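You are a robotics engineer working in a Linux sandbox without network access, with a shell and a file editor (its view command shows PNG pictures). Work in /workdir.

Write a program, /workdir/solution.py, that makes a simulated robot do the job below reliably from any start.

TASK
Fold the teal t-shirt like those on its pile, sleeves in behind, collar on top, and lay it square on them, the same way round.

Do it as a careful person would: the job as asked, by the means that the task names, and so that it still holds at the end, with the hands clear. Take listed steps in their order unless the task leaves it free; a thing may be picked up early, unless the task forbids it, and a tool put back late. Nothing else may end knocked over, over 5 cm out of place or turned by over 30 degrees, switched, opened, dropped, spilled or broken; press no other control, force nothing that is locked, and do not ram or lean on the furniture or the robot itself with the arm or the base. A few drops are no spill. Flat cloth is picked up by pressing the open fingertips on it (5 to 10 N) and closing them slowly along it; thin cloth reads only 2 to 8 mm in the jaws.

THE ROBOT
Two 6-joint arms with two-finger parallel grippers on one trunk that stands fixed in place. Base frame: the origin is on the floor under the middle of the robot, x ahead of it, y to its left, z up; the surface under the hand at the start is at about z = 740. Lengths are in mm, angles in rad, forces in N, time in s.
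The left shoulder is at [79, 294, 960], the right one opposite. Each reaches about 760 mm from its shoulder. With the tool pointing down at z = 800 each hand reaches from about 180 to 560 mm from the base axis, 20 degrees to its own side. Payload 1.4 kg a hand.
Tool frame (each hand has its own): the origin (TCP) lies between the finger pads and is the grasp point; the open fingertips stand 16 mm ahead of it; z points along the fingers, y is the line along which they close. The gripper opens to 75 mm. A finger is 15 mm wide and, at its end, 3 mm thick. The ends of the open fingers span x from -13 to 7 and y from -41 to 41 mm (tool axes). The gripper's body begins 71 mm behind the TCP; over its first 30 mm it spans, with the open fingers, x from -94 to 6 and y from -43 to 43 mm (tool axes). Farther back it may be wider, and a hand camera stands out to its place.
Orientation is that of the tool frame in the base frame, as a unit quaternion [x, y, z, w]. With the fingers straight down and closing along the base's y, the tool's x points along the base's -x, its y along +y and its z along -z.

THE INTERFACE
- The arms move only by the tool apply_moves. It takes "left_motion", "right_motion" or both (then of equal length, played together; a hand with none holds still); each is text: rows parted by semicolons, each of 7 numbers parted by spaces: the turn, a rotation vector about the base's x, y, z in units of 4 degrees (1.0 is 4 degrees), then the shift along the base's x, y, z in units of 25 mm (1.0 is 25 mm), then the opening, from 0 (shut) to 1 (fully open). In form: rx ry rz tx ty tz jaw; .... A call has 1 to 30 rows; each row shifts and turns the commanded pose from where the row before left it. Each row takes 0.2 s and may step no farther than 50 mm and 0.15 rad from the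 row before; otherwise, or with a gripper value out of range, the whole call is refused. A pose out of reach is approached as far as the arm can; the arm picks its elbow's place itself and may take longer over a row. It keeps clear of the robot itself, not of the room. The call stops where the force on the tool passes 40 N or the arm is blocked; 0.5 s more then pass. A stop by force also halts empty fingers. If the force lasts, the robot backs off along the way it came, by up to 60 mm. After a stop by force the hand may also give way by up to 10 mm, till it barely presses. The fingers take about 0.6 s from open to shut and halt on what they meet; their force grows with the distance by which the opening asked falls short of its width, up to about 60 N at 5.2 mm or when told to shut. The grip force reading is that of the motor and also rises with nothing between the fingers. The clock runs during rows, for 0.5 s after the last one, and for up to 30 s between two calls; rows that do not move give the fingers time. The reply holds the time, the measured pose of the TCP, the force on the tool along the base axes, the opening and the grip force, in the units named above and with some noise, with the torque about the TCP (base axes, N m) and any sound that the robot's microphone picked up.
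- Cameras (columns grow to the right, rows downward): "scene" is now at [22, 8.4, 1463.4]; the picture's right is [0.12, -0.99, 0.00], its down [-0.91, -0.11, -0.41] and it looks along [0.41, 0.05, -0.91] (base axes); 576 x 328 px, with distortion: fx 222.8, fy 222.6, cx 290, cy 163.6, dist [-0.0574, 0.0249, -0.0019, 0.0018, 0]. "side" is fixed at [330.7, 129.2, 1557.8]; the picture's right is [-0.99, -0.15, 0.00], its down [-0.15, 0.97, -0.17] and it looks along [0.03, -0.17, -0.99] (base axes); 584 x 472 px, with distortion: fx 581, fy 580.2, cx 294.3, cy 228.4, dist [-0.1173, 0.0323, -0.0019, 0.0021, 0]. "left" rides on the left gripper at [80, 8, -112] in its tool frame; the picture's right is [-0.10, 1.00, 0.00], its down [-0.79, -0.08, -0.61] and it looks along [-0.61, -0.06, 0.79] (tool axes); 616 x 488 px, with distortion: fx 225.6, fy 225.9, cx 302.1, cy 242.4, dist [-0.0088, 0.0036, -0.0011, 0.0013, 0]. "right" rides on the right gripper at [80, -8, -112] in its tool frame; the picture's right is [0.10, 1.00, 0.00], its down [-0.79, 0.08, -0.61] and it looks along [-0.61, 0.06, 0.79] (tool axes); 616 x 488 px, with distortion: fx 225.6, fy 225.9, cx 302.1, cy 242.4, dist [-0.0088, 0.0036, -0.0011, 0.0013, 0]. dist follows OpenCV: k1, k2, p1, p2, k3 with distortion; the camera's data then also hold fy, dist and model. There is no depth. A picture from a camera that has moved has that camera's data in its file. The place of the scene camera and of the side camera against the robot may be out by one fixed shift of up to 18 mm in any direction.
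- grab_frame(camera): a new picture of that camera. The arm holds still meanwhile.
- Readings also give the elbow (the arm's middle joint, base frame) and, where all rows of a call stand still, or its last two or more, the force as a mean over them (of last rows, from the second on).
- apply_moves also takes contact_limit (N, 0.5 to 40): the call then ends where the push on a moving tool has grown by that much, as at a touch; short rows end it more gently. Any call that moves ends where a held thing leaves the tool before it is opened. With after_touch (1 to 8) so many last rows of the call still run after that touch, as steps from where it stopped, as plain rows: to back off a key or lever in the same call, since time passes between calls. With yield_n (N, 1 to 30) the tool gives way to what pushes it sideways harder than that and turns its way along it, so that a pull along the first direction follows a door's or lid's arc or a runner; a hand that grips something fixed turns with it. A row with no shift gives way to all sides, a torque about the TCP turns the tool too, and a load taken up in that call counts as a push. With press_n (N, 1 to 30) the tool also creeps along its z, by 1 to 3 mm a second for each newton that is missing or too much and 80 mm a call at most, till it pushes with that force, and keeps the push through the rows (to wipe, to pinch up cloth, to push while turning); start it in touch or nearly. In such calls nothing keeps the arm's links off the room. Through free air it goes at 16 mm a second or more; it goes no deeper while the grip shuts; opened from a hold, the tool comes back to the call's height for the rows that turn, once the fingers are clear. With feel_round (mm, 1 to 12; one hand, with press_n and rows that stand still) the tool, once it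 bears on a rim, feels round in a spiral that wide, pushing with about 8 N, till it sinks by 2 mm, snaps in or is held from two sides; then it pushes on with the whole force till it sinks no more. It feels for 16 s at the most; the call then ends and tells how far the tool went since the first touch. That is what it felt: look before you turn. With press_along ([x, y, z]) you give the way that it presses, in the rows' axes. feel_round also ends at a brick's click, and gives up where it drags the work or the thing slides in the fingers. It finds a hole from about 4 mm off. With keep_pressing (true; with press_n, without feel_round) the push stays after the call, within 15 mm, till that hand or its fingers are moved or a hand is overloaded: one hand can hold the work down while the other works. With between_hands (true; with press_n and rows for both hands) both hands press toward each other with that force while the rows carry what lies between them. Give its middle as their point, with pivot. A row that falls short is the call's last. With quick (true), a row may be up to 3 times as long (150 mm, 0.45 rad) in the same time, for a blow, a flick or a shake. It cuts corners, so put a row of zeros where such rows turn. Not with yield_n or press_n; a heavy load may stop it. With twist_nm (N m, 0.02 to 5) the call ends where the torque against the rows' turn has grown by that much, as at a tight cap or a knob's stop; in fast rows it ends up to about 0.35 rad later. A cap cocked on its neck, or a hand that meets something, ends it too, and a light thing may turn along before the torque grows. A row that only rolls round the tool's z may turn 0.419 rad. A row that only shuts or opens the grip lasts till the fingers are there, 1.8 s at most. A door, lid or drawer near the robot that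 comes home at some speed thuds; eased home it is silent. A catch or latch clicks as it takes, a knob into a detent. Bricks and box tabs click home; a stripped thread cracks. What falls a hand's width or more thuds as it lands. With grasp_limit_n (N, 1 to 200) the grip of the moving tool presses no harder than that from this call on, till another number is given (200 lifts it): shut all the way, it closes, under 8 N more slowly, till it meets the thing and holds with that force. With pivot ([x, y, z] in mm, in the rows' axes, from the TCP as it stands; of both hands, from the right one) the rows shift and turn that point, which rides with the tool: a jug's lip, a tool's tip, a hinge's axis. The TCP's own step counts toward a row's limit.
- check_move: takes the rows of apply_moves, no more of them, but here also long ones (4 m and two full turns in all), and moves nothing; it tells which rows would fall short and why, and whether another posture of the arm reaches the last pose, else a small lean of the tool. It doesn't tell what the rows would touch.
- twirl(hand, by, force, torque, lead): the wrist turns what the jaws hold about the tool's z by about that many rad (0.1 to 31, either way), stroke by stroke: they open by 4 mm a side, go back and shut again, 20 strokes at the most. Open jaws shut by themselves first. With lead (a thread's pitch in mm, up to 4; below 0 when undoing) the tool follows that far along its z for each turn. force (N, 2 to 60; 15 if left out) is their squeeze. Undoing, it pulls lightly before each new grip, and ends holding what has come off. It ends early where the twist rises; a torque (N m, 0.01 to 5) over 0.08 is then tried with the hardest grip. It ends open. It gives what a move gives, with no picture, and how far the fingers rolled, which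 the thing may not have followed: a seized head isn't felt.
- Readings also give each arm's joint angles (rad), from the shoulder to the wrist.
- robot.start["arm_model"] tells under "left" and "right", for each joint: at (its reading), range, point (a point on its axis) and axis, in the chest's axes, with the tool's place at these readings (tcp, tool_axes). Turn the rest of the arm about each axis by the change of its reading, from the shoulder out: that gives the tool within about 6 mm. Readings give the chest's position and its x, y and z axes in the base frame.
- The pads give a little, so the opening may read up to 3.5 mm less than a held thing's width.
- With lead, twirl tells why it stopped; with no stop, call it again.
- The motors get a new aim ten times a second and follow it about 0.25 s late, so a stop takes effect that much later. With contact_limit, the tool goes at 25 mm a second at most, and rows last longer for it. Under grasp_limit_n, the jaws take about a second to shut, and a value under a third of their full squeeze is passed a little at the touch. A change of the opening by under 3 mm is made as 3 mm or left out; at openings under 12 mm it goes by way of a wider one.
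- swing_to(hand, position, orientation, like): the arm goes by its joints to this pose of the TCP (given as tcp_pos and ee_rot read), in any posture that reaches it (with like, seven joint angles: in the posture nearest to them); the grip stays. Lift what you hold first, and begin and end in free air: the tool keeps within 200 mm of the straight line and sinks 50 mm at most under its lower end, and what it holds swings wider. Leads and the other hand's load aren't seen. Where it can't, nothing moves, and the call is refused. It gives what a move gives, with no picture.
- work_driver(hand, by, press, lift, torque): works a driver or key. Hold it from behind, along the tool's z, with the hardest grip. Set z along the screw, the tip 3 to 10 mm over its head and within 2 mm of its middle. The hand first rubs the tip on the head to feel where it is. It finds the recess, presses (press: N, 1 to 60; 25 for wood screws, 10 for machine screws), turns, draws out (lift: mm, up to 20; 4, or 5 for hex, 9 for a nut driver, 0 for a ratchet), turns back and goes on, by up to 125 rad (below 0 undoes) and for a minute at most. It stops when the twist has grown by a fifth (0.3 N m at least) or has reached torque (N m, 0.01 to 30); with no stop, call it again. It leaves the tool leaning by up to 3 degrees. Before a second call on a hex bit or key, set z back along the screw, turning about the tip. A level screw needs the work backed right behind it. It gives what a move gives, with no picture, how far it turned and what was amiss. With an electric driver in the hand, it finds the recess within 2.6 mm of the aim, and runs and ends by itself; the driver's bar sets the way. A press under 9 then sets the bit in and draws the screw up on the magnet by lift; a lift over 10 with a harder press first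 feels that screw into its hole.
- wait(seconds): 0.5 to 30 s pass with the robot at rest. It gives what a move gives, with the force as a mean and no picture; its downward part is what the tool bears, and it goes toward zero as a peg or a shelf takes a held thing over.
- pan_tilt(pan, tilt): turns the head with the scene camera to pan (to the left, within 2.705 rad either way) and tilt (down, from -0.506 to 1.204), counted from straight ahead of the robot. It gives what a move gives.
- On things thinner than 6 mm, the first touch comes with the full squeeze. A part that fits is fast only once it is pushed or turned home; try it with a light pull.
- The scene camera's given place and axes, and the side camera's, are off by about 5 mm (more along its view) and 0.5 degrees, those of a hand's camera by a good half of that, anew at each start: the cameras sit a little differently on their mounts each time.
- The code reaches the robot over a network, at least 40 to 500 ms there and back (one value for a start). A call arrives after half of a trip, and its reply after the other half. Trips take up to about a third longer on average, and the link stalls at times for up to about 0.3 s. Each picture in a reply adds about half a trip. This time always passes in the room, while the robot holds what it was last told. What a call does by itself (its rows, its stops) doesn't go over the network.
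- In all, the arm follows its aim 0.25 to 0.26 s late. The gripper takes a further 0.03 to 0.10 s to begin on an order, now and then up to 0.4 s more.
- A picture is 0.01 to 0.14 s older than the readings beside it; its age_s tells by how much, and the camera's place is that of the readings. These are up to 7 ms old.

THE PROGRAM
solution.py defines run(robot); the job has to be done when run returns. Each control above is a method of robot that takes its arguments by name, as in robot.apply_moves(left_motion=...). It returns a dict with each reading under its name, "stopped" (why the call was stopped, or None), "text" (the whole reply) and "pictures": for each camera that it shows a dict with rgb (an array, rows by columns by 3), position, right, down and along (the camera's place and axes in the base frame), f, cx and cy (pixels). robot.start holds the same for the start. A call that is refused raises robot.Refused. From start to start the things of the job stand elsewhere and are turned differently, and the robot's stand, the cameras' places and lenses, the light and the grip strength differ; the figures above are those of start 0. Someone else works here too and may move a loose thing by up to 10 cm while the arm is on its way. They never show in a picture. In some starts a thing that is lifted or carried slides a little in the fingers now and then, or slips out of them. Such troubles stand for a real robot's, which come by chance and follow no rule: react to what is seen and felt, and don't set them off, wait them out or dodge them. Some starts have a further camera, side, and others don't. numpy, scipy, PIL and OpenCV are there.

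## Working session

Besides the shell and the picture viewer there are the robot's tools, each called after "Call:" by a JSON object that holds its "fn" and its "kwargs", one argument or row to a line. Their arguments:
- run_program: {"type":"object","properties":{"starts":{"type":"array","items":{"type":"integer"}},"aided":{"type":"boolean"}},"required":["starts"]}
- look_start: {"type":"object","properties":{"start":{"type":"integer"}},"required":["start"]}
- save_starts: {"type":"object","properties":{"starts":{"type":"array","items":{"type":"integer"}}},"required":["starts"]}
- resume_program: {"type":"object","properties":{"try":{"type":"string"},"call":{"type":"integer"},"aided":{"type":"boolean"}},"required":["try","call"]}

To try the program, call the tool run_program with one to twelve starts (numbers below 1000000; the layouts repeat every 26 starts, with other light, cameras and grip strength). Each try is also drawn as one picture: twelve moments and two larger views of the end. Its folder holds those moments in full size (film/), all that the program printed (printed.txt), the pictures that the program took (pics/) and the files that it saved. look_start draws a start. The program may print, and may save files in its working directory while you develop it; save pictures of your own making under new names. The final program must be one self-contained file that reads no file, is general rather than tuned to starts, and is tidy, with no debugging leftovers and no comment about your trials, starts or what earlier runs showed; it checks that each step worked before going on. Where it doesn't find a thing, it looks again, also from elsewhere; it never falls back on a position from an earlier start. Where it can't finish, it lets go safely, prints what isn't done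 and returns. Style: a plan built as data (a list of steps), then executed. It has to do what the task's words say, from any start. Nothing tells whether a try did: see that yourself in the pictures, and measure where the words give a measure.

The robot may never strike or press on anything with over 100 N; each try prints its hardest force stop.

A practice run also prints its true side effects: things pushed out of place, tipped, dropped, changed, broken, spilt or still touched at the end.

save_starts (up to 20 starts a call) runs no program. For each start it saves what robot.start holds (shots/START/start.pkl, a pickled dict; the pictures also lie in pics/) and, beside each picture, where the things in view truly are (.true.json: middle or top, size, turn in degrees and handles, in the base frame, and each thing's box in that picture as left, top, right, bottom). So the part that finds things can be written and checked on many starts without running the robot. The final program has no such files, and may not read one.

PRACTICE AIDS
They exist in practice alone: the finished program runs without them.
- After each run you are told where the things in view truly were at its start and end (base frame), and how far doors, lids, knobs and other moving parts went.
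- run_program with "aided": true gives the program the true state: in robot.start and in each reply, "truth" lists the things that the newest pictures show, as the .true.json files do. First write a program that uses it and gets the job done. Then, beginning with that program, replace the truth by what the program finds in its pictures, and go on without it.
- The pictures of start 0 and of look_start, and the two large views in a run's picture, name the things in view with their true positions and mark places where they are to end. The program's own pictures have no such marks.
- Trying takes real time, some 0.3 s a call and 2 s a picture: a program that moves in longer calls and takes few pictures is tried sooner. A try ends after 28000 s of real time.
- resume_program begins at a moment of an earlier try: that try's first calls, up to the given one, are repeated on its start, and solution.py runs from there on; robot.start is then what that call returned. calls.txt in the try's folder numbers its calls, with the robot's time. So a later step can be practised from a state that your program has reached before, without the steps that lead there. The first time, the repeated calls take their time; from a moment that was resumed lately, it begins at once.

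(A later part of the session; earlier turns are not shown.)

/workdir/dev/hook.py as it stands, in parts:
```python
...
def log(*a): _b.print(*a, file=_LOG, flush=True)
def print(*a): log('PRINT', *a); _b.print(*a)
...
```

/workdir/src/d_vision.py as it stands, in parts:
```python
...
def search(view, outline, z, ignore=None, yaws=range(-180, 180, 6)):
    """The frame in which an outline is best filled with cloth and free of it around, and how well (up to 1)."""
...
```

```bash
cd /workdir && cat > tools/parted.py <<'E'
import sys,glob,re,numpy as np
np.set_printoptions(precision=1,suppress=True,linewidth=200)
R=[];N=[]
def rel(P):
    (c1,y1),(c2,y2)=P; a=np.radians(y2); M=np.array([[np.cos(a),np.sin(a)],[-np.sin(a),np.cos(a)]]); return np.r_[M@(c1[:2]-c2[:2]),y1-y2]
for r in sys.argv[1:]:
  for d in sorted(glob.glob(f'/workdir/runs/{r}_*')):
    L=open(d+'/log.txt').read().split('\n'); ev=[]
    for i,l in enumerate(L[:-2]):
      if l.startswith('   est') and 'base' in l:
        m=re.search(r'base \[([^\]]*)\] (-?\d+)',l); base=(np.array(m[1].split(),float),float(m[2]))
        P=[(np.array(eval(x[14:x.index(']')+1])),float(x.split()[-1])) for x in L[i+1:i+4] if x.startswith('   truth pile')]
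        ev.append(('T',rel(P) if len(P)==2 else None))
      if 'swing<approach' in l and any('push_pile' in x for x in L[i+1:i+3]):
        Q=[x for x in L[i+1:i+7] if 'push_pile' in x]
        g=lambda l:[np.array(x.split(),float) for x in re.search(r'\|r\d+ \[([^\]]*)\] e\[([^\]]*)\] F\[([^\]]*)\] w([\d.]+)',l).groups()]
        b,c=g(Q[0]),g(Q[-2]); a=np.radians(base[1]); loc=np.array([[np.cos(a),np.sin(a)],[-np.sin(a),np.cos(a)]])@(b[0][:2]-base[0])
        ev.append(('P',[loc[0],np.sign(loc[1]),b[1][2],b[3][0],c[2][2],np.hypot(*c[1][:2]),'return' in Q[0]]))
    for k,e in enumerate(ev):
      if e[0]=='P':
        a,b=ev[k-1][1],ev[k+1][1] if k+1<len(ev) else None
        R.append(e[1]+(list(b-a) if a is not None and b is not None and ev[k+1][0]=='T' else [np.nan]*3)); N.append(d[-12:].replace('start','').split('/')[-1])
R=np.array(R,float); print(len(R),'cols: offset side ez opening Fz lag return | du dv dyaw')
for n,r in zip(N,R):
    if (r[4]>4.5 and r[2]>-3.5) or np.hypot(r[7],r[8])>5 or abs(r[9])>3.5: print(n,r)
print('offset hist',np.histogram(R[:,0],[-80,-45,-30,-15,0,15,30,45,80])[0])
E
python3 tools/parted.py 047 050 052 055 056 058; grep -lE 'e\[-1[48] +(10|12|-4) ' runs/058_*/log.txt | while read f; do echo $f; awk '/== lay/,/== pull/' $f | grep -E 'carry<|lay_on_pile<c|let_go|swing<park|>>' | tail -n +2 | cut -c1-250 | sed 's/ F\[[^]]*\]//g; s/ g[0-9]*//g'; done
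```

```text
290 cols: offset side ez opening Fz lag return | du dv dyaw
047_39 [-1.6 -1.   2.  19.5  8.  11.2  0.   nan  nan  nan]
047_44 [-25.8  -1.   -1.   11.1  -1.    4.2   0.    6.   15.7  -4. ]
050_130 [18.5 -1.  -0.  37.2  5.   8.1  0.   nan  nan  nan]
052_156 [-9.8  1.   2.  14.9  6.   7.8  0.   nan  nan  nan]
052_156 [-57.4   1.    2.   74.9   1.    1.    0.   -6.1  -1.4  -1. ]
052_156 [15.1 -1.   1.  10.6  0.   3.   0.   3.4 13.   0. ]
052_156 [-3.1 -1.   1.  14.6  6.  10.6  0.  -1.7  0.5  2. ]
052_169 [-2.5 -1.   0.  14.8 14.  20.2  0.   nan  nan  nan]
052_174 [-15.3  -1.   -1.    8.3   0.    6.7   0.    2.5   7.9  -3. ]
052_181 [-7.6  1.   0.  75.  -1.   1.4  0.  -2.8  5.8  0. ]
052_182 [-15.3   1.    2.   57.4  -0.    2.2   0.   -4.    7.8   0. ]
052_182 [-2.5 -1.   3.  12.1  5.  11.   0.   0.8  6.9  1. ]
052_182 [ 1.4 -1.   0.  58.   8.  15.6  0.   nan  nan  nan]
055_163 [21.8 -1.   0.  28.6  8.  14.9  0.   nan  nan  nan]
055_174 [-37.3  -1.   -1.    9.1   4.   10.8   0.    3.   17.7  -5. ]
055_181 [-17.9   1.   -0.   74.8   0.    1.    0.   -3.2   9.6   0. ]
055_261 [-35.4  -1.   -0.   58.   -0.    3.6   0.   -0.    7.2  -3. ]
055_261 [-13.8   1.   -4.   74.4   0.    3.    1.   -1.8  -8.3   1. ]
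056_174 [-6.8 -1.   1.   8.5 -1.   3.6  0.   2.1  5.5 -2. ]
056_260 [-19.3   1.   -0.   57.7   0.    2.2   0.   -4.9   7.6  -1. ]
056_260 [-0.2 -1.   1.  14.8  7.  10.   0.   0.8  6.   2. ]
056_260 [62.8  1.   1.  75.1  6.   7.6  1.   nan  nan  nan]
056_271 [-28.1  -1.    2.   74.8  -1.    3.6   0.    8.8   5.1  -2. ]
056_271 [-13.5   1.    1.   74.8  -0.    3.6   1.   -3.4   4.5   0. ]
056_273 [ 1.3 -1.   1.  15.   9.  16.1  0.   nan  nan  nan]
058_443 [-30.9  -1.   -1.   57.3  -0.    2.    0.    1.    7.3  -3. ]
058_443 [-12.6   1.    0.   75.   -1.    3.6   1.   -2.2  -9.3   1. ]
058_451 [43.9  1.   0.  74.5  8.   9.4  1.   nan  nan  nan]
058_451 [-1.4  1.   1.  74.7  7.  10.6  1.   1.2 -1.9  1. ]
058_453 [-28.7  -1.   -1.   74.9  -0.    3.6   0.    9.5   4.2  -2. ]
058_453 [-17.6   1.   -1.   74.9  -1.    1.    1.   -5.6  -0.8   1. ]
offset hist [  4  15  28 113  64  45  11  10]
runs/058_start419/log.txt
[172] carry<lay_on_pile  t=297 |l28 [ 541 -103  871] e[-2 -2 -4] w3.8 |r28 [ 543 -223  869] e[ 2 -0 -6] w6.8
[173] lay_on_pile<carry_out  t=303 |l27 [ 249 -104  802] e[13 -6  6] w3.8 A4 q[1.1, 0.55, 0.0, 1.8, 0.33, 1.38, -0.44] want[-1.11, 0.56, 1.8, 0.38, -0.22, 0.42] |r27 [ 244 -216  798] e[9 3 1] w6.8
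[174] let_go<lay_on_pile  t=306 |l1 [ 253 -107  805] e[18 -9  8] w35.8 A5 q[1.1, 0.55, 0.0, 1.8, 0.32, 1.38, -0.45] want[-1.11, 0.56, 1.8, 0.38, -0.22, 0.42] |r1 [ 237 -216  797] e[3 3 0] w35.8
     >> left hand out of reach, approached as far as the arm can: row 1 (row 1: the arm can't take that pose from this posture; short by 0.0 mm and 0.087 rad)
[175] let_go<lay_on_pile  t=308 |l9 [205 -96 881] e[-15  10  -9] w35.8 |r9 [ 201 -218  882] e[-0  1 -0] w35.8
[176] swing<park  t=314 |l23 [267 467 942] e[-14  12  -8] w39.8 |r23 [ 144 -556  950] e[ 1  0 -0] w39.8
[177] swing<park  t=315 |l1 [280 455 951] e[-1  0  1] w39.8
runs/058_start469/log.txt
[159] carry<lay_on_pile  t=245 |l29 [ 539 -109  870] e[ 1 -3 -5] w6.4 |r29 [ 529 -228  866] e[ 0  0 -9] w6.1
[160] lay_on_pile<carry_out  t=251 |l27 [244 -88 801] e[12 -5  4] w6.1 A3 q[1.08, 0.53, 0.0, 1.84, 0.35, 1.34, -0.53] want[-1.09, 0.54, 1.83, 0.39, -0.26, 0.52] |r27 [ 238 -201  801] e[15  4  4] w6.4 A3 q[0.2, -0.07, 0.0,
[161] let_go<lay_on_pile  t=253 |l1 [249 -91 803] e[17 -8  6] w36.0 A5 q[1.08, 0.53, 0.0, 1.84, 0.33, 1.35, -0.54] want[-1.09, 0.54, 1.83, 0.39, -0.26, 0.52] |r1 [ 243 -199  802] e[20  5  6] w36.2 A5 q[0.2, -0.08, 0.0, 2
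     >> left hand out of reach, approached as far as the arm can: row 1 (row 1: the arm can't take that pose from this posture; short by 0.0 mm and 0.087 rad)
     >> right hand out of reach, approached as far as the arm can: row 1 (row 1: the arm can't take that pose from this posture; short by 0.0 mm and 0.07 rad)
[162] let_go<lay_on_pile  t=255 |l9 [201 -78 882] e[-15  10  -5] w36.0 |r9 [ 193 -201  884] e[-17  -4  -4] w36.2
[163] swing<park  t=260 |l22 [268 464 942] e[-14  10  -8] w40.0 |r22 [ 126 -561  946] e[-18  -4  -4] w40.3
[164] swing<park  t=261 |l1 [280 456 951] e[-1  1  1] w40.0 |r1 [ 143 -558  950] e[-1 -1  0] w40.3
```

```bash
cd /workdir && cat > tools/zc.py <<'E'
import sys,glob,re,numpy as np
D={}
for r in sys.argv[1:]:
  for d in sorted(glob.glob(f'/workdir/runs/{r}_*')):
    T=open(d+'/log.txt').read(); row=[]
    for name in ('turn the right hem','fold the right side','fold the hem up'):
        P=[l for l in T.split('== '+name)[1].split('\n== ')[0].split('\n') if 'pinch<' in l]
        m=[re.search(r'\|r(\d+) \[([^\]]*)\] e\[([^\]]*)\] F\[([^\]]*)\]',l) for l in P]; m=[x for x in m if x]
        k=[i for i,x in enumerate(m) if x[1]=='8'][0]; x=m[k-1]; row+=[float(x[2].split()[2]),float(x[4].split()[2])]
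    D[d[-12:].replace('start','').split('/')[-1]]=row
R=np.array(list(D.values())); print(len(R),R.mean(0).round(1),R.std(0).round(1)); print(np.corrcoef(R[:,::2].T).round(2))
for k in D:
    if k[-3:] in ('451','174','260','130','273','169'): print(k,(D[k]-R.mean(0))[::2].round())
E
python3 tools/zc.py 050 052 055 056 058; ls runs/058_start451/pics | grep -v json | tail -22 | tr '\n' ' '
```

```text
60 [741.7   8.8 738.8   6.5 747.2  11.5] [1.5 2.4 2.6 1.9 1.7 3.7]
[[1.   0.86 0.72]
 [0.86 1.   0.64]
 [0.72 0.64 1.  ]]
050_130 [-3. -5. -1.]
052_169 [ 0.  1. -0.]
052_174 [2. 6. 1.]
055_174 [2. 6. 2.]
056_174 [2. 5. 2.]
056_260 [-1. -2.  2.]
056_273 [ 0. -1. -1.]
058_451 [-4. -6. -2.]
203_scene.png 204_scene.png 206_side.png 207_scene.png 209_right.png 211_scene.png 214_scene.png 227_scene.png 228_scene.png 230_side.png 232_right.png 234_scene.png 236_side.png 237_scene.png 239_scene.png 244_scene.png 246_scene.png 251_scene.png 253_scene.png 258_scene.png 259_scene.png 261_side.png 
```

```bash
cd /workdir && wc -l src/*.py && cat src/f_routes.py
```

```text
  127 src/a_geom.py
   78 src/b_arm.py
  138 src/c_rig.py
  247 src/d_vision.py
  106 src/e_carry.py
  227 src/f_routes.py
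  535 src/g_job.py
 1458 total


# ---------------------------------------------------------------- routes

# Where the flat shirt is taken and where that place is let go, in its frame, for its left side.
CORNER, CORNER_REST = (26, 146), (30, 70)
CUFF, SLEEVE_REST = (332, 238), (352, -46)
ENDS = [(30, 135), (326, 226)]  # where it is held at its hem and at its sleeves to draw it flat
EDGE_SPAN = 60                  # from the middle of an edge to either hand: so near they can be together
HEM_REST = (380, 8)             # where the hem is let go: off the middle, since carrying the shirt sideways shifts it
DIAGONAL = 40                   # degrees between a folded shirt's side and its diagonal
HITCH = 36                      # from a corner, along the diagonal, to where it is held
TRAIL = 165                     # from there to the point about which the dragged shirt swings
TURNING_POINT = vec(345, 95)    # turned about this point, the folded shirt ends within reach of both hands
# The way of the folded edge as the shirt is turned over onto the pile: u in the pile's frame, height, roll.
LAG = 18                # by so much the collar end trails when the shirt is carried sideways
FLIP = [(325, 135, 0), (290, 132, 0), (230, 138, 0), (170, 136, 0), (100, 108, 10), (50, 71, 20), (18, 57, 25)]


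def side_grip(hand, shirt, u, v, opening=36, lean=0):
    """A pinch across the flat shirt's left or right edge."""
    spot = shirt.xy(u, SIDE[hand] * v)
    outside = spot + SIDE[hand] * opening / 2 * shirt.v
    outward = shirt.yaw + SIDE[hand] * 90
    axes = pinch_axes(hand, [at(spot, TABLE), at(outside, TABLE + 90)], shirt.yaw, outward, 2, lean)
    return Grip(spot, outward, axes, opening)


def end_grip(hand, spot, yaw, outward, dip, opening, z):
    """One of two pinches across an edge that faces toward the robot or away from it.

    The hands lean apart, though not so far that a camera would come down on the pile.
    To reach farther they toe in."""
    def grip(toe, lean):
        across, way = yaw - SIDE[hand] * (90 - toe), outward + SIDE[hand] * toe
        return Grip(spot, way, dipped(hand_pose(across, lean, across), way, dip), opening, z)

    grips = (grip(toe, lean) for toe in (0, 8, 16, 24, 32) for lean in (25, 28, 22, 31))
    return best_of(grips, lambda g: room_along({hand: [g.waypoint(0), g.waypoint(70)]}))


def drag_grip(hand, shirt, spot):
    return side_grip(hand, shirt, *spot, 46, 25)


def drag_spot(start, goal, wish):
    """Where both hands can hold the flat shirt's sides to draw it to a goal, as near to the wished u as can be."""
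    def room_at(spot):
        return room_along({h: [drag_grip(h, frame, spot).waypoint(0) for frame in (start, goal)] for h in HANDS})

    spots = [ENDS[1]] + [(u, 135) for u in range(30, 231, 40)]
    return best_of(sorted(spots, key=lambda spot: abs(spot[0] - wish)), room_at)


def drag_way(hand, start, goal, spot):
    """The way, just over the table, on which a hand draws its side of the shirt from one frame to another."""
    way = []
    for f in np.linspace(0, 1, 7):
        frame = glide(start, goal, f)
        axes = drag_grip(hand, frame, spot).axes
        way.append((at(frame.xy(spot[0], SIDE[hand] * (spot[1] + 2)), TABLE + 10 + heel(axes)), axes, 0))
    return way


def tow(diagonal, corners):
    """The places of the held corner and the diagonal's bearings, as the folded shirt follows it like a trailer."""
    path = [(diagonal.xy(HITCH, 0), diagonal.yaw)]
    for corner in corners:
        start = path[-1][0]
        for place in np.linspace(start, corner, int(np.linalg.norm(corner - start) / 18) + 2)[1:]:
            hitch, yaw = path[-1]
            if (place - hitch) @ heading(yaw) > 6:      # cloth can't be pushed
                return path
            path.append((place, yaw + wrap(bearing(hitch + TRAIL * heading(yaw) - place) - yaw)))
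    return path


def turning_route(packet, half_width):
    """The left hand's grip at a corner of the folded edge, the way that turns the shirt round, and its frames on it."""
    def axle(path):
        return path[-1][0] + TRAIL * heading(path[-1][1])

    hand = "left"
    diagonal = Frame(packet.xy(0, half_width), wrap(packet.yaw + 90) - 90 - DIAGONAL)
    spot = diagonal.xy(HITCH + 6, 0)
    tips = [at(spot, TABLE), at(diagonal.xy(15, 0), TABLE + 70)]
    axes = pinch_axes(hand, tips, diagonal.yaw + 90, diagonal.yaw + 180, 3)
    bends = [[vec(248, y)] for y in range(0, 130, 20)] + [[]]
    paths = [tow(diagonal, bend + [vec(248, y)]) for bend in bends for y in range(200, 270, 15)] + [tow(diagonal, [])]
    path = min(paths, key=lambda path: np.linalg.norm((axle(path) - TURNING_POINT) * (2, 1)))
    centre, first, last = axle(path), path[-1][1], -180 - DIAGONAL
    yaws = np.linspace(first, last, int(abs(last - first) / 6) + 2)[1:]
    path += [(centre - TRAIL * heading(yaw), yaw) for yaw in yaws]
    way, frames = [], []
    for hitch, yaw in path:
        tip, radial = at(hitch, TABLE + 22), bearing(hitch - ARM_BASE[hand][:2])
        roll = np.clip(yaw + 90, radial - 106, radial + 106)
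        choices = (hand_pose(roll, lean, radial) for lean in nearest_first(range(-30, 50, 3), 0))
        way.append((tip, fitting(hand, [tip], choices), 0))
        frames.append(Frame(Frame(hitch - HITCH * heading(yaw), yaw + DIAGONAL).xy(0, -half_width), yaw + DIAGONAL))
    return Grip(spot, diagonal.yaw + 180, axes, 54, TABLE + 4), way, frames


def edge_grips(packet):
    """Both hands' grips at the folded edge, when that faces away from the robot."""
    yaw = wrap(packet.yaw + 180)
    return {h: end_grip(h, packet.xy(34, -side * EDGE_SPAN), yaw, yaw, 4.5, 54, TABLE + 4) for h, side in SIDE.items()}


def edge_ways(grips, stations):
    """The ways of two hands that hold an edge. A station is (frame of the edge, height, roll about the edge)."""
    ways = {h: [] for h in HANDS}
    for frame, height, roll in stations:
        for hand, side in SIDE.items():
            tip = at(frame.xy(0, side * (EDGE_SPAN + 1)), TABLE + height)
            axes = turn((frame.yaw - bearing(grips[hand].outward)) * UP) @ grips[hand].axes
            ways[hand].append((tip, rolled_axes(hand, [tip], axes, frame.v, roll), 0))
    return ways


def flip_stations(packet, pile):
    """Stations that lift the folded edge and bring it beyond the pile, and those that draw it back over the pile.

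    The collar end stays on the table meanwhile, so that its weight keeps the folds shut."""
    back = [(Frame(pile.xy(u, 0), pile.yaw), height, roll) for u, height, roll in FLIP]
    beyond, height, _ = back[0]
    start = Frame(packet.xy(30, 0), wrap(packet.yaw + 180))
    askew = WIDTH / 2 * max(0, np.sin(np.radians(pile.yaw - start.yaw)))    # so far a corner juts toward the pile
    beside = Frame(beyond.xy(askew, beyond.to_local(start.origin)[1]), pile.yaw)
    out = [(start, 30, 0), (glide(start, beside, 0.5), 85, 0)]
    past = Frame(beyond.xy(0, -LAG), pile.yaw)
    return out + [(glide(beside, past, f), height, 0) for f in np.linspace(0, 1, 5)] + back[:1], back[1:]


def flip_room(packet, pile):
    out, back = flip_stations(packet, pile)
    return room_along(edge_ways(edge_grips(packet), [out[2], out[-2], back[-1]]))


def squaring_pull(pile, error):
    """The grip and the shift that draw the top shirt toward its place, given how far its neck lies from there."""
    du, dv = error
    if du - 6 > abs(dv):        # back, by the folded edge
        spot, outward, yaw, length = (28 + du, 0), 180, 90, du
    else:                       # sideways, by a shoulder
        spot, outward, yaw, length = (175 + du, 0.8 * dv - 60 * np.sign(dv)), -90 * np.sign(dv), 0, abs(dv)
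    spot, outward = pile.xy(*spot), pile.yaw + outward
    shift = min(0.7 * length, 22) * heading(outward)
    axes = pinch_axes("right", [at(spot, PILE_TOP), at(spot + shift, PILE_TOP + 70)], pile.yaw + yaw, outward, 1)
    return Grip(spot, outward, axes, 42, PILE_TOP + 3), shift


def overhead(pile, height):
    """A waypoint at which the right hand's camera is above the pile, with the fingers out of its way."""
    def waypoint(u, tilt):
        axes = turn(-tilt * at(pile.v, 0)) @ hand_pose(pile.yaw + 90, -8, pile.yaw + 90)
        return at(pile.xy(u, -25), PILE_TOP + height) - axes @ TIP_TO_CAMERA, axes, JAW_MAX

    choices = (waypoint(u, tilt) for u in (110, 70, 30) for tilt in (0, 10, 20, 30))
    return best_of(choices, lambda w: slack("right", *w[:2]))


# Degrees by which a pushing hand leans away from the pile, and tilts along its side to reach farther; best first.
PUSH_POSES = sorted(((lean, tilt) for lean in (9, 5, 1) for tilt in range(0, 58, 7)), key=lambda p: p[1] - 0.5 * p[0])
SKIM, STAGGER = 10, 7   # the lower fingertip over the table, and the other over that: both meet the lower shirt
GYRATION = 80           # of the pile's friction on the table
Push = namedtuple("Push", "start length swing")       # the length counts to the pile's left, the swing in degrees


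def pushed(push, f=1.0):
    """Where the pile is after a part f of a push on its side. It runs like a cart, straight or along an arc."""
    chord = f * push.length * np.sinc(f * push.swing / 360) * heading(push.start.yaw + 90 + f * push.swing / 2)
    return around(middle(push.start) + chord, push.start.yaw + f * push.swing)


def push_to(start, y, yaw):
    """The push that ends at a given y and yaw."""
    step = middle(pushed(Push(start, 1, yaw - start.yaw))) - middle(start)
    return Push(start, (y - middle(start)[1]) / step[1], yaw - start.yaw)


def push_offset(push):
    """How far from the middle of its side the pile has to be pushed."""
    return GYRATION**2 * np.radians(push.swing) / (push.length or 1e-6)


def push_waypoint(push, f, back=0, up=0):
    """The right hand with both fingertips low at the pile's side. Its tilt may leave them little room to spread."""
    frame, way = pushed(push, f), np.sign(push.length)
    place = frame.xy(LENGTH / 2 + push_offset(push), -way * (WIDTH / 2 + 4 + back))

    def waypoint(lean, tilt):
        axes = turn(-tilt * at(frame.v, 0)) @ hand_pose(frame.yaw - way * 90, lean, frame.yaw + way * 90)
        opening = STAGGER / max(abs(axes[2, 1]), STAGGER / JAW_MAX)
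        return at(place, TABLE + SKIM + heel(axes) + opening / 2 * abs(axes[2, 1]) + up), axes, opening

    return best_of((waypoint(*pose) for pose in PUSH_POSES), lambda w: slack("right", *w[:2]))


def plan_pushes(start, y, yaws, misfit, will_do, limit):
    """The fewest pushes that take the pile to a given y and one of the yaws, never farther left than the limit.

    Of the places whose misfit is under 1, the best is taken that will do. None if there is no such place."""
    def allowed(push):
        (x, y), yaw = middle(pushed(push)), push.start.yaw + push.swing
        return abs(push_offset(push)) < 62 and 315 < x < 650 and -640 < y < limit + 1 and abs(yaw) < 46

    def effort(plan):
        stretch = [np.linalg.norm(middle(pushed(push)) - ARM_BASE["right"][:2]) for push in plan]
        return misfit(pushed(plan[-1])) + sum(abs(push_offset(push)) for push in plan) / 150 + max(stretch) / 200

    @cache
    def in_reach(push):
        way = [push_waypoint(push, 0, 30, 70), push_waypoint(push, 0.5), push_waypoint(push, 1)]
        return room_along({"right": way}) > -6

    openings = [([], start)]
    for _ in range(3):
        plans = [plan + [push_to(end, y, yaw)] for plan, end in openings for yaw in yaws]
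        plans = [plan for plan in plans if misfit(pushed(plan[-1])) < 1 and allowed(plan[-1])]
        for plan in sorted(plans, key=effort)[:200]:
            if all(map(in_reach, plan)) and will_do(pushed(plan[-1])):
                return plan
        further = [(plan, Push(end, length, swing)) for plan, end in openings[:60]
                   for length in (-140, -70, 70, 120, 190) for swing in range(-48, 49, 12)]
        openings = [(plan + [push], pushed(push)) for plan, push in further if allowed(push)]
    return None
```

```bash
cd /workdir && cat src/g_job.py
```

```text
# ---------------------------------------------------------------- the job

HEAD_POSES = [dict(pan=-0.22, tilt=1.05), dict(pan=-0.6, tilt=1.0), dict(pan=0.15, tilt=1.0), dict(pan=-0.22, tilt=0.8)]
# Poses from which the left hand looks at the flat shirt, mirrored for the right: x, y, z, yaw, lean, toward.
SURVEY = [(330, 170, 900, -15, 0, 0), (400, 190, 850, -70, 25, -90), (540, 260, 880, -85, 15, 20),
          (650, 170, 880, -80, 42, -15), (560, 160, 840, 0, 22, -10), (350, 150, 880, 40, 8, 180)]
PRESS = dict(press_n=7, press_along=[0, 0, -1])
HEM_PLACE = vec(258, 0)         # with its hem here, both hands reach all of the shirt


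class Job:
    """The robot, what is known of the shirt and the pile, and the steps that fold the one onto the other."""

    def __init__(self, robot):
        self.rig = Rig(robot)
        self.head_pose, self.head_error = None, np.zeros(6)
        self.view = None                    # the picture on which the present move is planned
        self.shirt = self.packet = None     # the shirt's frame before and after it is folded in half
        self.halves = {"left": SHIRT_HALF, "right": SHIRT_HALF}
        self.pile = self.base = None        # the frames of the pile's upper and lower shirt
        self.home = None                    # where the lower one lay before it was slid
        self.neck = None                    # where the shirt's neck lies on the pile, in the pile's frame
        self.raised = 0                     # by so much higher than planned the fingertips push the pile
        self.calibrated = self.laid = False

    # ------------------------------------------------------------ looking

    def head_view(self):
        view = View(self.rig.picture("scene"))
        view.position, view.axes = view.position + self.head_error[:3], turn(self.head_error[3:]) @ view.axes
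        return view

    def hand_view(self, hand):
        view = View(self.rig.picture(hand))
        view.position, view.axes = hand_camera(hand, self.rig.reading(hand), view, self.rig.model[hand])
        return view

    def look(self, *finders):
        """Runs the finders on a new picture, and on pictures with the head turned elsewhere if they fail."""
        for pose in HEAD_POSES:
            if pose is not self.head_pose:
                self.rig.reply, self.head_pose = self.rig.robot.pan_tilt(**pose), pose
            self.view = self.head_view()
            try:
                return [find(self.view) for find in finders]
            except Trouble:
                if pose is HEAD_POSES[-1]:
                    raise

    def check_unmoved(self):
        """Makes sure that no cloth has come to lie where the table was bare when the move was planned."""
        places = grid(Frame((0, 0), 0), np.arange(180, 900, 4.0), np.arange(-720, 480, 4.0))
        before, now = self.view, self.head_view()
        bare = cv2.erode((before.sample(before.wood, places, TABLE) > 0.5).astype(np.uint8), np.ones((5, 5))) > 0
        beside = cv2.dilate((before.sample(before.teal, places, TABLE) > 0).astype(np.uint8), np.ones((15, 15))) > 0
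        if np.sum(bare & beside & (now.sample(now.teal, places, TABLE) > 0)) > 60:
            raise Trouble("something has been moved")

    def outline(self):
        return joined(self.halves["left"], self.halves["right"])

    def on_pile(self, places):
        return self.pile is not None and np.linalg.norm(places - middle(self.pile), axis=-1) < 140

    def find_shirt(self, view):
        """Finds the shirt before it is folded in half."""
        yaws = self.shirt.yaw + np.arange(-39, 40, 3) if self.shirt else range(-180, 180, 6)
        found, match = search(view, self.outline(), CLOTH + 2, self.on_pile, yaws)
        if match < 0.45:
            raise Trouble("the shirt is not in view")
        self.shirt = found
        self.shirt = self.tracked(view, lambda u, v: u > -50)

    def tracked(self, view, keep):
        """The shirt's frame, fitted to the parts of its outline that `keep` picks by their u and v."""
        points = view.edges()
        local = self.shirt.to_local(points)
        points = points[keep(*local.T) & (np.abs(self.outline().distance(local)) < 55)]
        if len(points) < 40:
            return self.shirt
        folded = all(half is STRIP_HALF for half in self.halves.values())
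        return fit_frame(thinned(points, 300), self.outline(), self.shirt, (20, 5, 2), folded)

    def find_packet(self, view):
        found, match = search(view, BOX, TABLE + 12, self.on_pile, self.packet.yaw + np.arange(-40, 41, 5))
        if match < 0.55:
            raise Trouble("the folded shirt is not in view")
        points = view.edges(TABLE + 8)
        local = found.to_local(points)
        points = points[(np.abs(BOX.distance(local)) < 30) & (local[:, 0] < 190)]
        self.packet = fit_frame(points, BOX, found, (20, 8, 4), elastic=True)

    def find_pile(self, view):
        """Finds the pile by the print on its top, which lies toward the folded edge."""
        top = PILE_TOP + 14 * self.laid
        motif = find_motif(view, top)
        frame, outline = (self.packet, BOX) if self.packet else (self.shirt, self.outline())

        def elsewhere(places):
            away = np.linalg.norm(places - motif, axis=-1)
            near = (away > 90) & (away < 240) & (not self.laid)
            away[near] += 240 * (outline.distance(frame.to_local(places[near])) < 12)
            return away > 240

        found = search(view, BOX, (TABLE + top) / 2, elsewhere, range(-90, 90, 5))[0]
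        off = wrap(self.base.yaw - found.yaw) if self.laid else bearing((LENGTH / 2, 0) - found.to_local(motif))
        guess = around(middle(found), wrap(found.yaw + 90 * np.round(off / 90)))
        self.pile, self.base = fit_pile(view, guess, motif, top, 5 if self.laid else 0.3)

    def survey(self):
        """Finds the shirt and the pile, and measures the errors of the arms and cameras against the flat shirt."""
        rig = self.rig
        rig.park()
        self.shirt = self.pile = None
        self.look(self.find_shirt, self.find_pile)
        sights = []
        for x, y, z, yaw, lean, toward in SURVEY:
            goals = {h: (vec(x, s * y, z), hand_pose(s * yaw, lean, s * toward), JAW_MAX) for h, s in SIDE.items()}
            rig.swing(goals, hold=1)
            for hand in HANDS:
                view = View(rig.picture(hand))
                seen = camera_over_shirt(view, self.shirt, (20, 4))
                if seen:
                    sights.append((hand, rig.reading(hand), view, seen))
        rig.park()
        self.check_unmoved()
        if min(sum(sight[0] == hand for sight in sights) for hand in HANDS) < 2:
            raise Trouble("the hands' cameras don't make out the shirt")
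        rig.model, self.head_error, self.shirt = calibrate(self.view, self.shirt, sights)
        self.calibrated = True

    def is_surveyed(self):
        return self.calibrated

    # ------------------------------------------------------------ taking hold and letting go

    def approach(self, goals):
        if room_along({h: [goal] for h, goal in goals.items()}) < -14:
            raise Trouble("the place is out of reach")
        self.rig.swing(goals, hold=1)
        self.rig.true_up(goals)
        self.check_unmoved()

    def pinch(self, grips):
        """Presses the open fingertips on the cloth and closes them along it."""
        rig = self.rig
        rig.move({h: [g.waypoint(32)] for h, g in grips.items()})
        rig.true_up(grips)
        rig.move({h: [g.waypoint(9)] for h, g in grips.items()}, step=12)
        for _ in range(4):
            rig.play({h: [(*rig.aim[h], g.opening)] * 4 for h, g in grips.items()}, **PRESS)
            if all(rig.push(h) > 3 for h in grips):
                break
        rows = {}
        for hand, grip in grips.items():
            tip, axes = rig.aim[hand]
            rows[hand] = [(tip - at(grip.outward, 0) * (grip.opening - max(opening, 4)) / 2, axes, opening)
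                          for opening in (*np.linspace(grip.opening, 14, 5)[1:], 0, 0, 0, 0)]
        rig.play(rows, **PRESS)
        if not all(map(rig.squeezes, grips)):
            rig.play({h: r[-4:] for h, r in rows.items()}, **PRESS)
        for hand in grips:
            rig.aim[hand][0][2] = rig.reading(hand)[0][2] - 1.5      # pressing has moved the aim

    def take(self, grips, thickness=0.9):
        """Pinches till every hand holds cloth; a hand that has missed, or has too little, tries again farther in."""
        rig = self.rig
        for depth, least in ((0, thickness), (6, thickness), (14, 0.9), (22, 0.6)):
            self.pinch({h: g.deeper(depth) for h, g in grips.items()})
            grips = {h: g for h, g in grips.items() if not rig.holds(h, least)}
            if not grips:
                return
            rig.move({h: [(rig.pose(h)[0] + z * UP, g.axes, 30) for z in (6, 6, 6, 30)] for h, g in grips.items()})
        raise Trouble("the fingers get no hold of the cloth")

    def carry(self, ways, step):
        """Takes the held cloth along the ways. If a hand loses it or is stopped, the cloth is laid back."""
        rig = self.rig
        ways = {h: [(*rig.pose(h), 0)] + way for h, way in ways.items()}
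        arrived = rig.move({h: way[1:] for h, way in ways.items()}, step=step)
        holding = [h for h in ways if rig.holds(h)]
        if arrived and len(holding) == len(ways):
            return
        if holding:
            passed = rig.progress(holding[0], ways[holding[0]])
            back = {h: [(tip + 6 * UP, axes, 0) for tip, axes, _ in way[passed::-1]] for h, way in ways.items()}
            rig.move(back, step=step)
        raise Trouble("the cloth has slipped from the fingers" if len(holding) < len(ways) else "the arm was stopped")

    def let_go(self, sweeps, opening=36):
        """Opens the jaws, strokes the edge that stood between them flat, and takes the hands up and away."""
        rig, ways = self.rig, {}
        rig.move({h: [(*rig.pose(h), opening)] for h in sweeps})
        for hand, sweep in sweeps.items():
            tip, axes = rig.pose(hand)
            tips = [tip + at(sweep, z) for z in (2, 32, 85)]
            leans = LEANS @ axes
            ways[hand] = [(t, fitting(hand, [t], leans), opening) for t in tips]
        rig.move(ways, step=16)
        rig.park(sweeps)

    def withdraw(self):
        """Sets down what the hands still hold and takes them out of the way."""
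        rig, ways = self.rig, {}
        for hand in filter(rig.holds, HANDS):
            tip, axes = rig.pose(hand)
            rest = (PILE_TOP if self.on_pile(tip[:2]) else TABLE) + 30
            ways[hand] = [(at(tip, min(tip[2], rest)), axes, 0)]
        if ways:
            rig.move(ways, step=16)
        low = [h for h in HANDS if rig.pose(h)[0][2] < TABLE + 130]
        if low:
            self.let_go({h: vec(0, 0) for h in low})
        rig.park()

    # ------------------------------------------------------------ bringing the shirt within reach

    def work_place(self):
        """Where the flat shirt is to lie: in the middle, or as far beside that as the pile demands."""
        places = (Frame(HEM_PLACE + (0, y), 0) for y in range(0, 200, 10))
        return best_of(places, lambda place: clearance(SHIRT, place, self.pile) - 50)

    def part_frame(self, hand, spot):
        """The flat shirt's frame as the outline round one spot tells it. It differs where the shirt is wrinkled."""
        return self.tracked(self.view, lambda u, v: np.hypot(u - spot[0], SIDE[hand] * v - spot[1]) < 170)

    def strayed(self, frame, spot):
        """How far a spot, on the worse of the two sides, lies from its place in a frame."""
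        places = {h: (spot[0], side * spot[1]) for h, side in SIDE.items()}
        return max(np.linalg.norm(self.part_frame(h, spot).xy(*uv) - frame.xy(*uv)) for h, uv in places.items())

    def is_flat(self):
        return all(self.strayed(self.shirt, end) < 14 for end in ENDS)

    def is_centred(self):
        self.look(self.find_shirt, self.find_pile)
        du, dv = self.work_place().to_local(self.shirt.xy(240, 0)) - (240, 0)
        placed = -13 < du < 20 and abs(dv) < 35 and abs(wrap(self.shirt.yaw)) < 8
        return placed and clearance(SHIRT, self.shirt, self.pile) > 25 and self.is_flat()

    def centre_shirt(self):
        """Draws the shirt by the end that leads; a wrinkled one by the end that is most out of place."""
        goal = self.work_place()
        if self.is_flat():
            wish = 230 + 4 * (goal.xy(240, 0) - self.shirt.xy(240, 0)) @ self.shirt.u
        else:
            wish = max(ENDS, key=lambda end: self.strayed(goal, end))[0]
            goal = Frame(goal.xy(6 * np.sign(wish - 230), 0), goal.yaw)     # a little farther, to draw it taut
        spot = drag_spot(self.shirt, goal, wish)
        starts = {h: self.part_frame(h, spot) for h in HANDS}
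        grips = {h: drag_grip(h, starts[h], spot) for h in HANDS}
        self.approach({h: g.waypoint(70) for h, g in grips.items()})
        self.take(grips)
        self.rig.move({h: drag_way(h, starts[h], goal, spot) for h in HANDS}, step=14)
        self.let_go({h: side * 32 * goal.v for h, side in SIDE.items()}, 30)

    # ------------------------------------------------------------ folding

    def overhang(self, hand):
        """Points of the cloth's edge, in the shirt's frame, that lie too far to a side for the folded shirt."""
        points = self.view.edges()
        local = self.shirt.to_local(points[~self.on_pile(points)])
        out = SIDE[hand] * local[:, 1]
        return local[(out > WIDTH / 2 + 17) & (out < 275) & (np.abs(local[:, 0] - 220) < 230)]

    def look_at_side(self, hand):
        """Finds the shirt, and how far one of its sides is folded."""
        def find(view):
            shapes, matches = (SHIRT_HALF, CORNER_HALF, STRIP_HALF), []
            yaws = self.shirt.yaw + np.arange(-16, 17, 4)
            for shape in shapes:
                self.halves[hand] = shape
                matches.append(search(view, self.outline(), CLOTH + 2, self.on_pile, yaws)[1])
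            self.halves[hand] = shapes[np.argmax(matches)]
            self.find_shirt(view)

        self.look(find)

    def lay_over(self, hand, grip, rest):
        """Takes the cloth at a side and lays it over toward the middle, in a low arc."""
        shirt, side = self.shirt, SIDE[hand]
        target = at(shirt.xy(rest[0], side * rest[1]), TABLE + 14)
        axes = free_axes(hand, [target], shirt.yaw, hand_pose(shirt.yaw, 30, shirt.yaw + side * 90))
        self.take({hand: grip})
        self.carry({hand: arc(self.rig.pose(hand), (target, axes), 14)}, 40)
        self.let_go({hand: -side * 36 * shirt.v}, 16)

    def sighted_grip(self, hand, spot, keep):
        """Takes a hand over a spot of the shirt, and finds its grip there by the part of the outline that it sees."""
        self.approach({hand: side_grip(hand, self.shirt, *spot).waypoint(90)})
        return side_grip(hand, self.tracked(self.hand_view(hand), lambda u, v: keep(u, SIDE[hand] * v)), *spot)

    def corner_is_in(self, hand):
        self.look_at_side(hand)
        return self.halves[hand] is not SHIRT_HALF

    def fold_corner(self, hand):
        self.lay_over(hand, self.sighted_grip(hand, CORNER, lambda u, v: (v > -50) & (u < 400)), CORNER_REST)

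    def side_is_in(self, hand):
        self.look_at_side(hand)
        return len(self.overhang(hand)) < 8

    def fold_side(self, hand):
        """Draws the sleeve across the back, which takes the side with it."""
        overhang = self.overhang(hand) * (1, SIDE[hand])
        farthest = overhang[np.argmax(overhang[:, 1])]
        if self.halves[hand] is not STRIP_HALF and farthest[1] > CUFF[1] - 25:
            self.lay_over(hand, self.sighted_grip(hand, CUFF, lambda u, v: (v > 0) & (u > 245)), SLEEVE_REST)
        else:       # only a part still lies outside: that is laid over the fold's line
            u, v = farthest - (0, 18)
            grip = side_grip(hand, self.shirt, u, v)
            self.approach({hand: grip.waypoint(90)})
            self.lay_over(hand, grip, (u, min(186 - v, 66)))

    def hem_edge(self, v):
        """The u at which the cloth begins, at a given v."""
        along, across = self.shirt.to_local(self.view.edges(CLOTH + 2)).T
        near = along[(np.abs(across - v) < 10) & (along > -40) & (along < 90)]
        return np.percentile(near, 40) if len(near) else 0.0

    def side_edge(self, frame, u, side, z):
        """The v at which the folded cloth ends on one side, at a given u."""
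        along, across = frame.to_local(self.view.edges(z)).T
        near = across[(np.abs(along - u) < 18) & (np.abs(side * across - 85) < 38)]
        return np.median(near) if len(near) else side * 85.0

    def is_halved(self):
        def find(view):
            self.packet = None
            places = grid(Frame((0, 0), 0), np.arange(180, 900, 5.0), np.arange(-400, 480, 5.0))
            covered = (view.sample(view.garment, places, CLOTH) > 0.5) & ~self.on_pile(places)
            cloth = self.shirt.to_local(places[covered])
            along = cloth[np.abs(cloth[:, 1]) < 150, 0]
            if len(along) and np.ptp(np.percentile(along, (3, 97))) < 1.25 * LENGTH:
                self.packet = self.shirt
                self.find_packet(view)
            else:
                self.find_shirt(view)

        self.look(find)
        return self.packet is not None

    def fold_in_half(self):
        shirt, ways = self.shirt, {}
        left, right = (self.side_edge(shirt, 42, side, CLOTH + 2) for side in (1, -1))
        span = np.clip((left - right) / 2 - 20, EDGE_SPAN - 2, 68)
        v = {h: (left + right) / 2 + side * span for h, side in SIDE.items()}
        u = {h: self.hem_edge(v[h]) for h in HANDS}
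        grips = {h: end_grip(h, shirt.xy(u[h] + 26, v[h]), shirt.yaw, shirt.yaw + 180, 3.5, 40, TABLE + 3)
                 for h in HANDS}
        self.approach({h: g.waypoint(70) for h, g in grips.items()})
        self.take(grips)
        for hand in HANDS:
            target = at(shirt.xy(HEM_REST[0] - u[hand], HEM_REST[1] + v[hand]), TABLE + 31)
            axes = rolled_axes(hand, [target, target + at(36 * shirt.u, 0)], grips[hand].axes, shirt.v)
            ways[hand] = arc(self.rig.pose(hand), (target, axes), 20)
        self.carry(ways, 40)
        self.let_go({h: 36 * shirt.u for h in HANDS})

    # ------------------------------------------------------------ turning the folded shirt round

    def is_turned(self):
        self.look(self.find_packet)
        return abs(wrap(self.packet.yaw + 180)) < 25

    def turn_packet(self):
        """Drags the folded shirt by a corner till its folded edge faces away from the robot."""
        rig = self.rig
        grip, way, frames = turning_route(self.packet, self.side_edge(self.packet, 45, 1, TABLE + 8) + 5)
        self.approach({"left": grip.waypoint(70)})
        self.take({"left": grip})
        rig.move({"left": way}, step=22)
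        self.packet = frames[rig.progress("left", way)]
        self.let_go({"left": -30 * heading(self.packet.yaw - DIAGONAL)})

    # ------------------------------------------------------------ sliding the pile

    def push_pile(self, plan):
        """Makes a plan's first push; only its beginning if the fingertips can't spread enough to steer the pile."""
        if not plan:
            raise Trouble("no way is found to slide the pile")
        rig, hand, push = self.rig, "right", plan[0]
        steers = min(push_waypoint(push, f)[2] for f in (0, 0.5, 1)) > 45
        part = 1 if steers else min(1, 90 / abs(push.length))
        stages = np.linspace(0, part, 9)
        self.approach({hand: push_waypoint(push, 0, 30, 70)})
        self.home = self.home or push.start
        way = [push_waypoint(push, f, 0, self.raised) for f in stages]
        if not (rig.move({hand: [push_waypoint(push, 0, 30, self.raised)]}, step=20)
                and rig.move({hand: way}, step=12) and rig.push(hand) < 9):       # a fingertip rubs on the table
            self.raised = min(self.raised + 3, 6)
        reached = stages[rig.progress(hand, way)]
        self.pile = self.base = pushed(push, reached)
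        rig.move({hand: [push_waypoint(push, reached, 25, up) for up in (4 + self.raised, 85)]}, step=25)
        rig.park([hand])

    def pile_is_near(self):
        self.look(self.find_pile, self.find_packet)
        return abs(self.pile.yaw) < 16 and flip_room(self.packet, self.pile) > -4

    def fetch_pile(self):
        """Slides the pile up beside the folded shirt, where both hands reach over it."""
        def misfit(place):
            return np.hypot((middle(place)[0] - 415) / 90, place.yaw / 16)

        def will_do(place):
            return flip_room(self.packet, around(middle(place) + (0, -8), place.yaw)) > 0

        y = self.packet.to_world(BOX.corners)[:, 1].min() - 128
        self.push_pile(plan_pushes(self.base, y, range(-10, 11, 4), misfit, will_do, y))

    def pile_is_home(self):
        if self.home is None:
            return True
        self.look(self.find_pile)
        distance, degrees = apart(self.base, self.home)
        return distance < 32 and degrees < 20

    def return_pile(self):
        way = np.sign(middle(self.home)[1] - middle(self.base)[1])
        goal = around(middle(self.home) + (0, 10 * way), self.home.yaw)        # the arm gives as it pushes

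        def plan(tolerance):
            return plan_pushes(self.base, middle(goal)[1], goal.yaw + np.arange(-20, 21, 2),
                               lambda place: np.hypot(*np.divide(apart(place, goal), tolerance)), bool, -100)

        self.push_pile(plan((20, 18)) or plan((38, 26)))

    # ------------------------------------------------------------ laying the shirt on the pile

    def look_down(self, z):
        """A hand's picture of the pile from above, and the u and v of the neck that shows on top, at height z."""
        for height in (290, 240):
            self.rig.swing({"right": overhead(self.pile, height)}, hold=2)
            view = self.hand_view("right")
            self.rig.park(["right"])
            neck = find_neck(view, self.pile, z)
            if neck is not None:
                return view, neck
        raise Trouble("no collar shows on top of the pile")

    def sight_pile(self):
        """Takes the upper shirt's frame from its collar and print: the pile's outline mixes it with the lower one."""
        with suppress(Trouble):
            view, neck = self.look_down(PILE_TOP)
            neck = self.pile.xy(*neck)
            along = neck - find_motif(view, PILE_TOP)
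            if abs(np.linalg.norm(along) - MOTIF_TO_NECK) < 20:
                self.pile = Frame(neck - NECK[0] * heading(bearing(along)), bearing(along))

    def is_laid(self):
        if not self.laid:
            self.look(self.find_pile, self.find_packet)
            return False
        self.look()
        places = grid(self.pile, np.arange(-200, 500, 5.0), np.arange(-400, 600, 5.0))
        cloth = self.pile.to_local(places[self.view.sample(self.view.garment, places, TABLE + 25) > 0.5])
        if np.sum(BOX.distance(cloth) > 90) > 150:
            raise Trouble("the shirt has not stayed on the pile")
        return True

    def lay_on_pile(self):
        """Lifts the shirt by its folded edge and lays it on the pile from the collar on, which turns it face up."""
        self.sight_pile()
        rig, grips = self.rig, edge_grips(self.packet)
        out, back = (edge_ways(grips, stations) for stations in flip_stations(self.packet, self.pile))
        self.approach({h: g.waypoint(70) for h, g in grips.items()})
        self.take(grips, 4)
        self.carry(out, 16)
        rig.true_up(HANDS)      # an error between the hands would turn the shirt
        self.laid = True
        if not rig.move(back, step=14) and any(map(rig.holds, HANDS)):       # one hand can finish it
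            passed = rig.progress("left", back["left"])
            rig.move({h: way[passed:] for h, way in back.items()}, step=14)
        self.let_go({h: -33 * self.pile.u for h in HANDS})

    def is_square(self):
        self.neck = self.look_down(PILE_TOP + 8)[1]
        du, dv = self.neck - NECK
        return du < 24 and abs(dv) < 22

    def pull_square(self):
        rig = self.rig
        grip, shift = squaring_pull(self.pile, self.neck - NECK)
        self.look()
        self.approach({"right": grip.waypoint(70)})
        self.take({"right": grip})
        tip = rig.pose("right")[0] + 8 * UP
        rig.move({"right": [(tip, grip.axes, 0), (tip + at(shift, 0), grip.axes, 0)]}, step=8)
        self.let_go({"right": 30 * grip.outward}, 30)


# ---------------------------------------------------------------- the plan

Step = namedtuple("Step", "name is_done act arguments tries always", defaults=[False])

PLAN = [Step("look the table over", Job.is_surveyed, Job.survey, (), 3),
        Step("draw the shirt within reach", Job.is_centred, Job.centre_shirt, (), 5),
        Step("turn the left hem corner in", Job.corner_is_in, Job.fold_corner, ("left",), 3),
        Step("fold the left side in", Job.side_is_in, Job.fold_side, ("left",), 4),
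        Step("turn the right hem corner in", Job.corner_is_in, Job.fold_corner, ("right",), 3),
        Step("fold the right side in", Job.side_is_in, Job.fold_side, ("right",), 4),
        Step("fold the hem up to the collar", Job.is_halved, Job.fold_in_half, (), 4),
        Step("turn the folded shirt round", Job.is_turned, Job.turn_packet, (), 4),
        Step("slide the pile within reach", Job.pile_is_near, Job.fetch_pile, (), 13),
        Step("lay the shirt on the pile", Job.is_laid, Job.lay_on_pile, (), 3),
        Step("pull it square on the pile", Job.is_square, Job.pull_square, (), 3),
        Step("slide the pile back", Job.pile_is_home, Job.return_pile, (), 13, always=True)]


def carry_out(job, step):
    """Looks whether a step is done and acts if it isn't, over and over. False when its tries are used up."""
    for left in range(step.tries, -1, -1):
        try:
            if step.is_done(job, *step.arguments):
                return True
            if left:
                step.act(job, *step.arguments)
        except (Trouble, job.rig.robot.Refused) as trouble:
            print(f"{step.name}: {trouble}")
            with suppress(Trouble, job.rig.robot.Refused):
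                job.withdraw()
    return False


def run(robot):
    job, undone = Job(robot), []
    for step in PLAN:
        if (undone and not step.always) or not carry_out(job, step):
            undone.append(step.name)
    if undone:
        print("Not done: " + "; ".join(undone))
```

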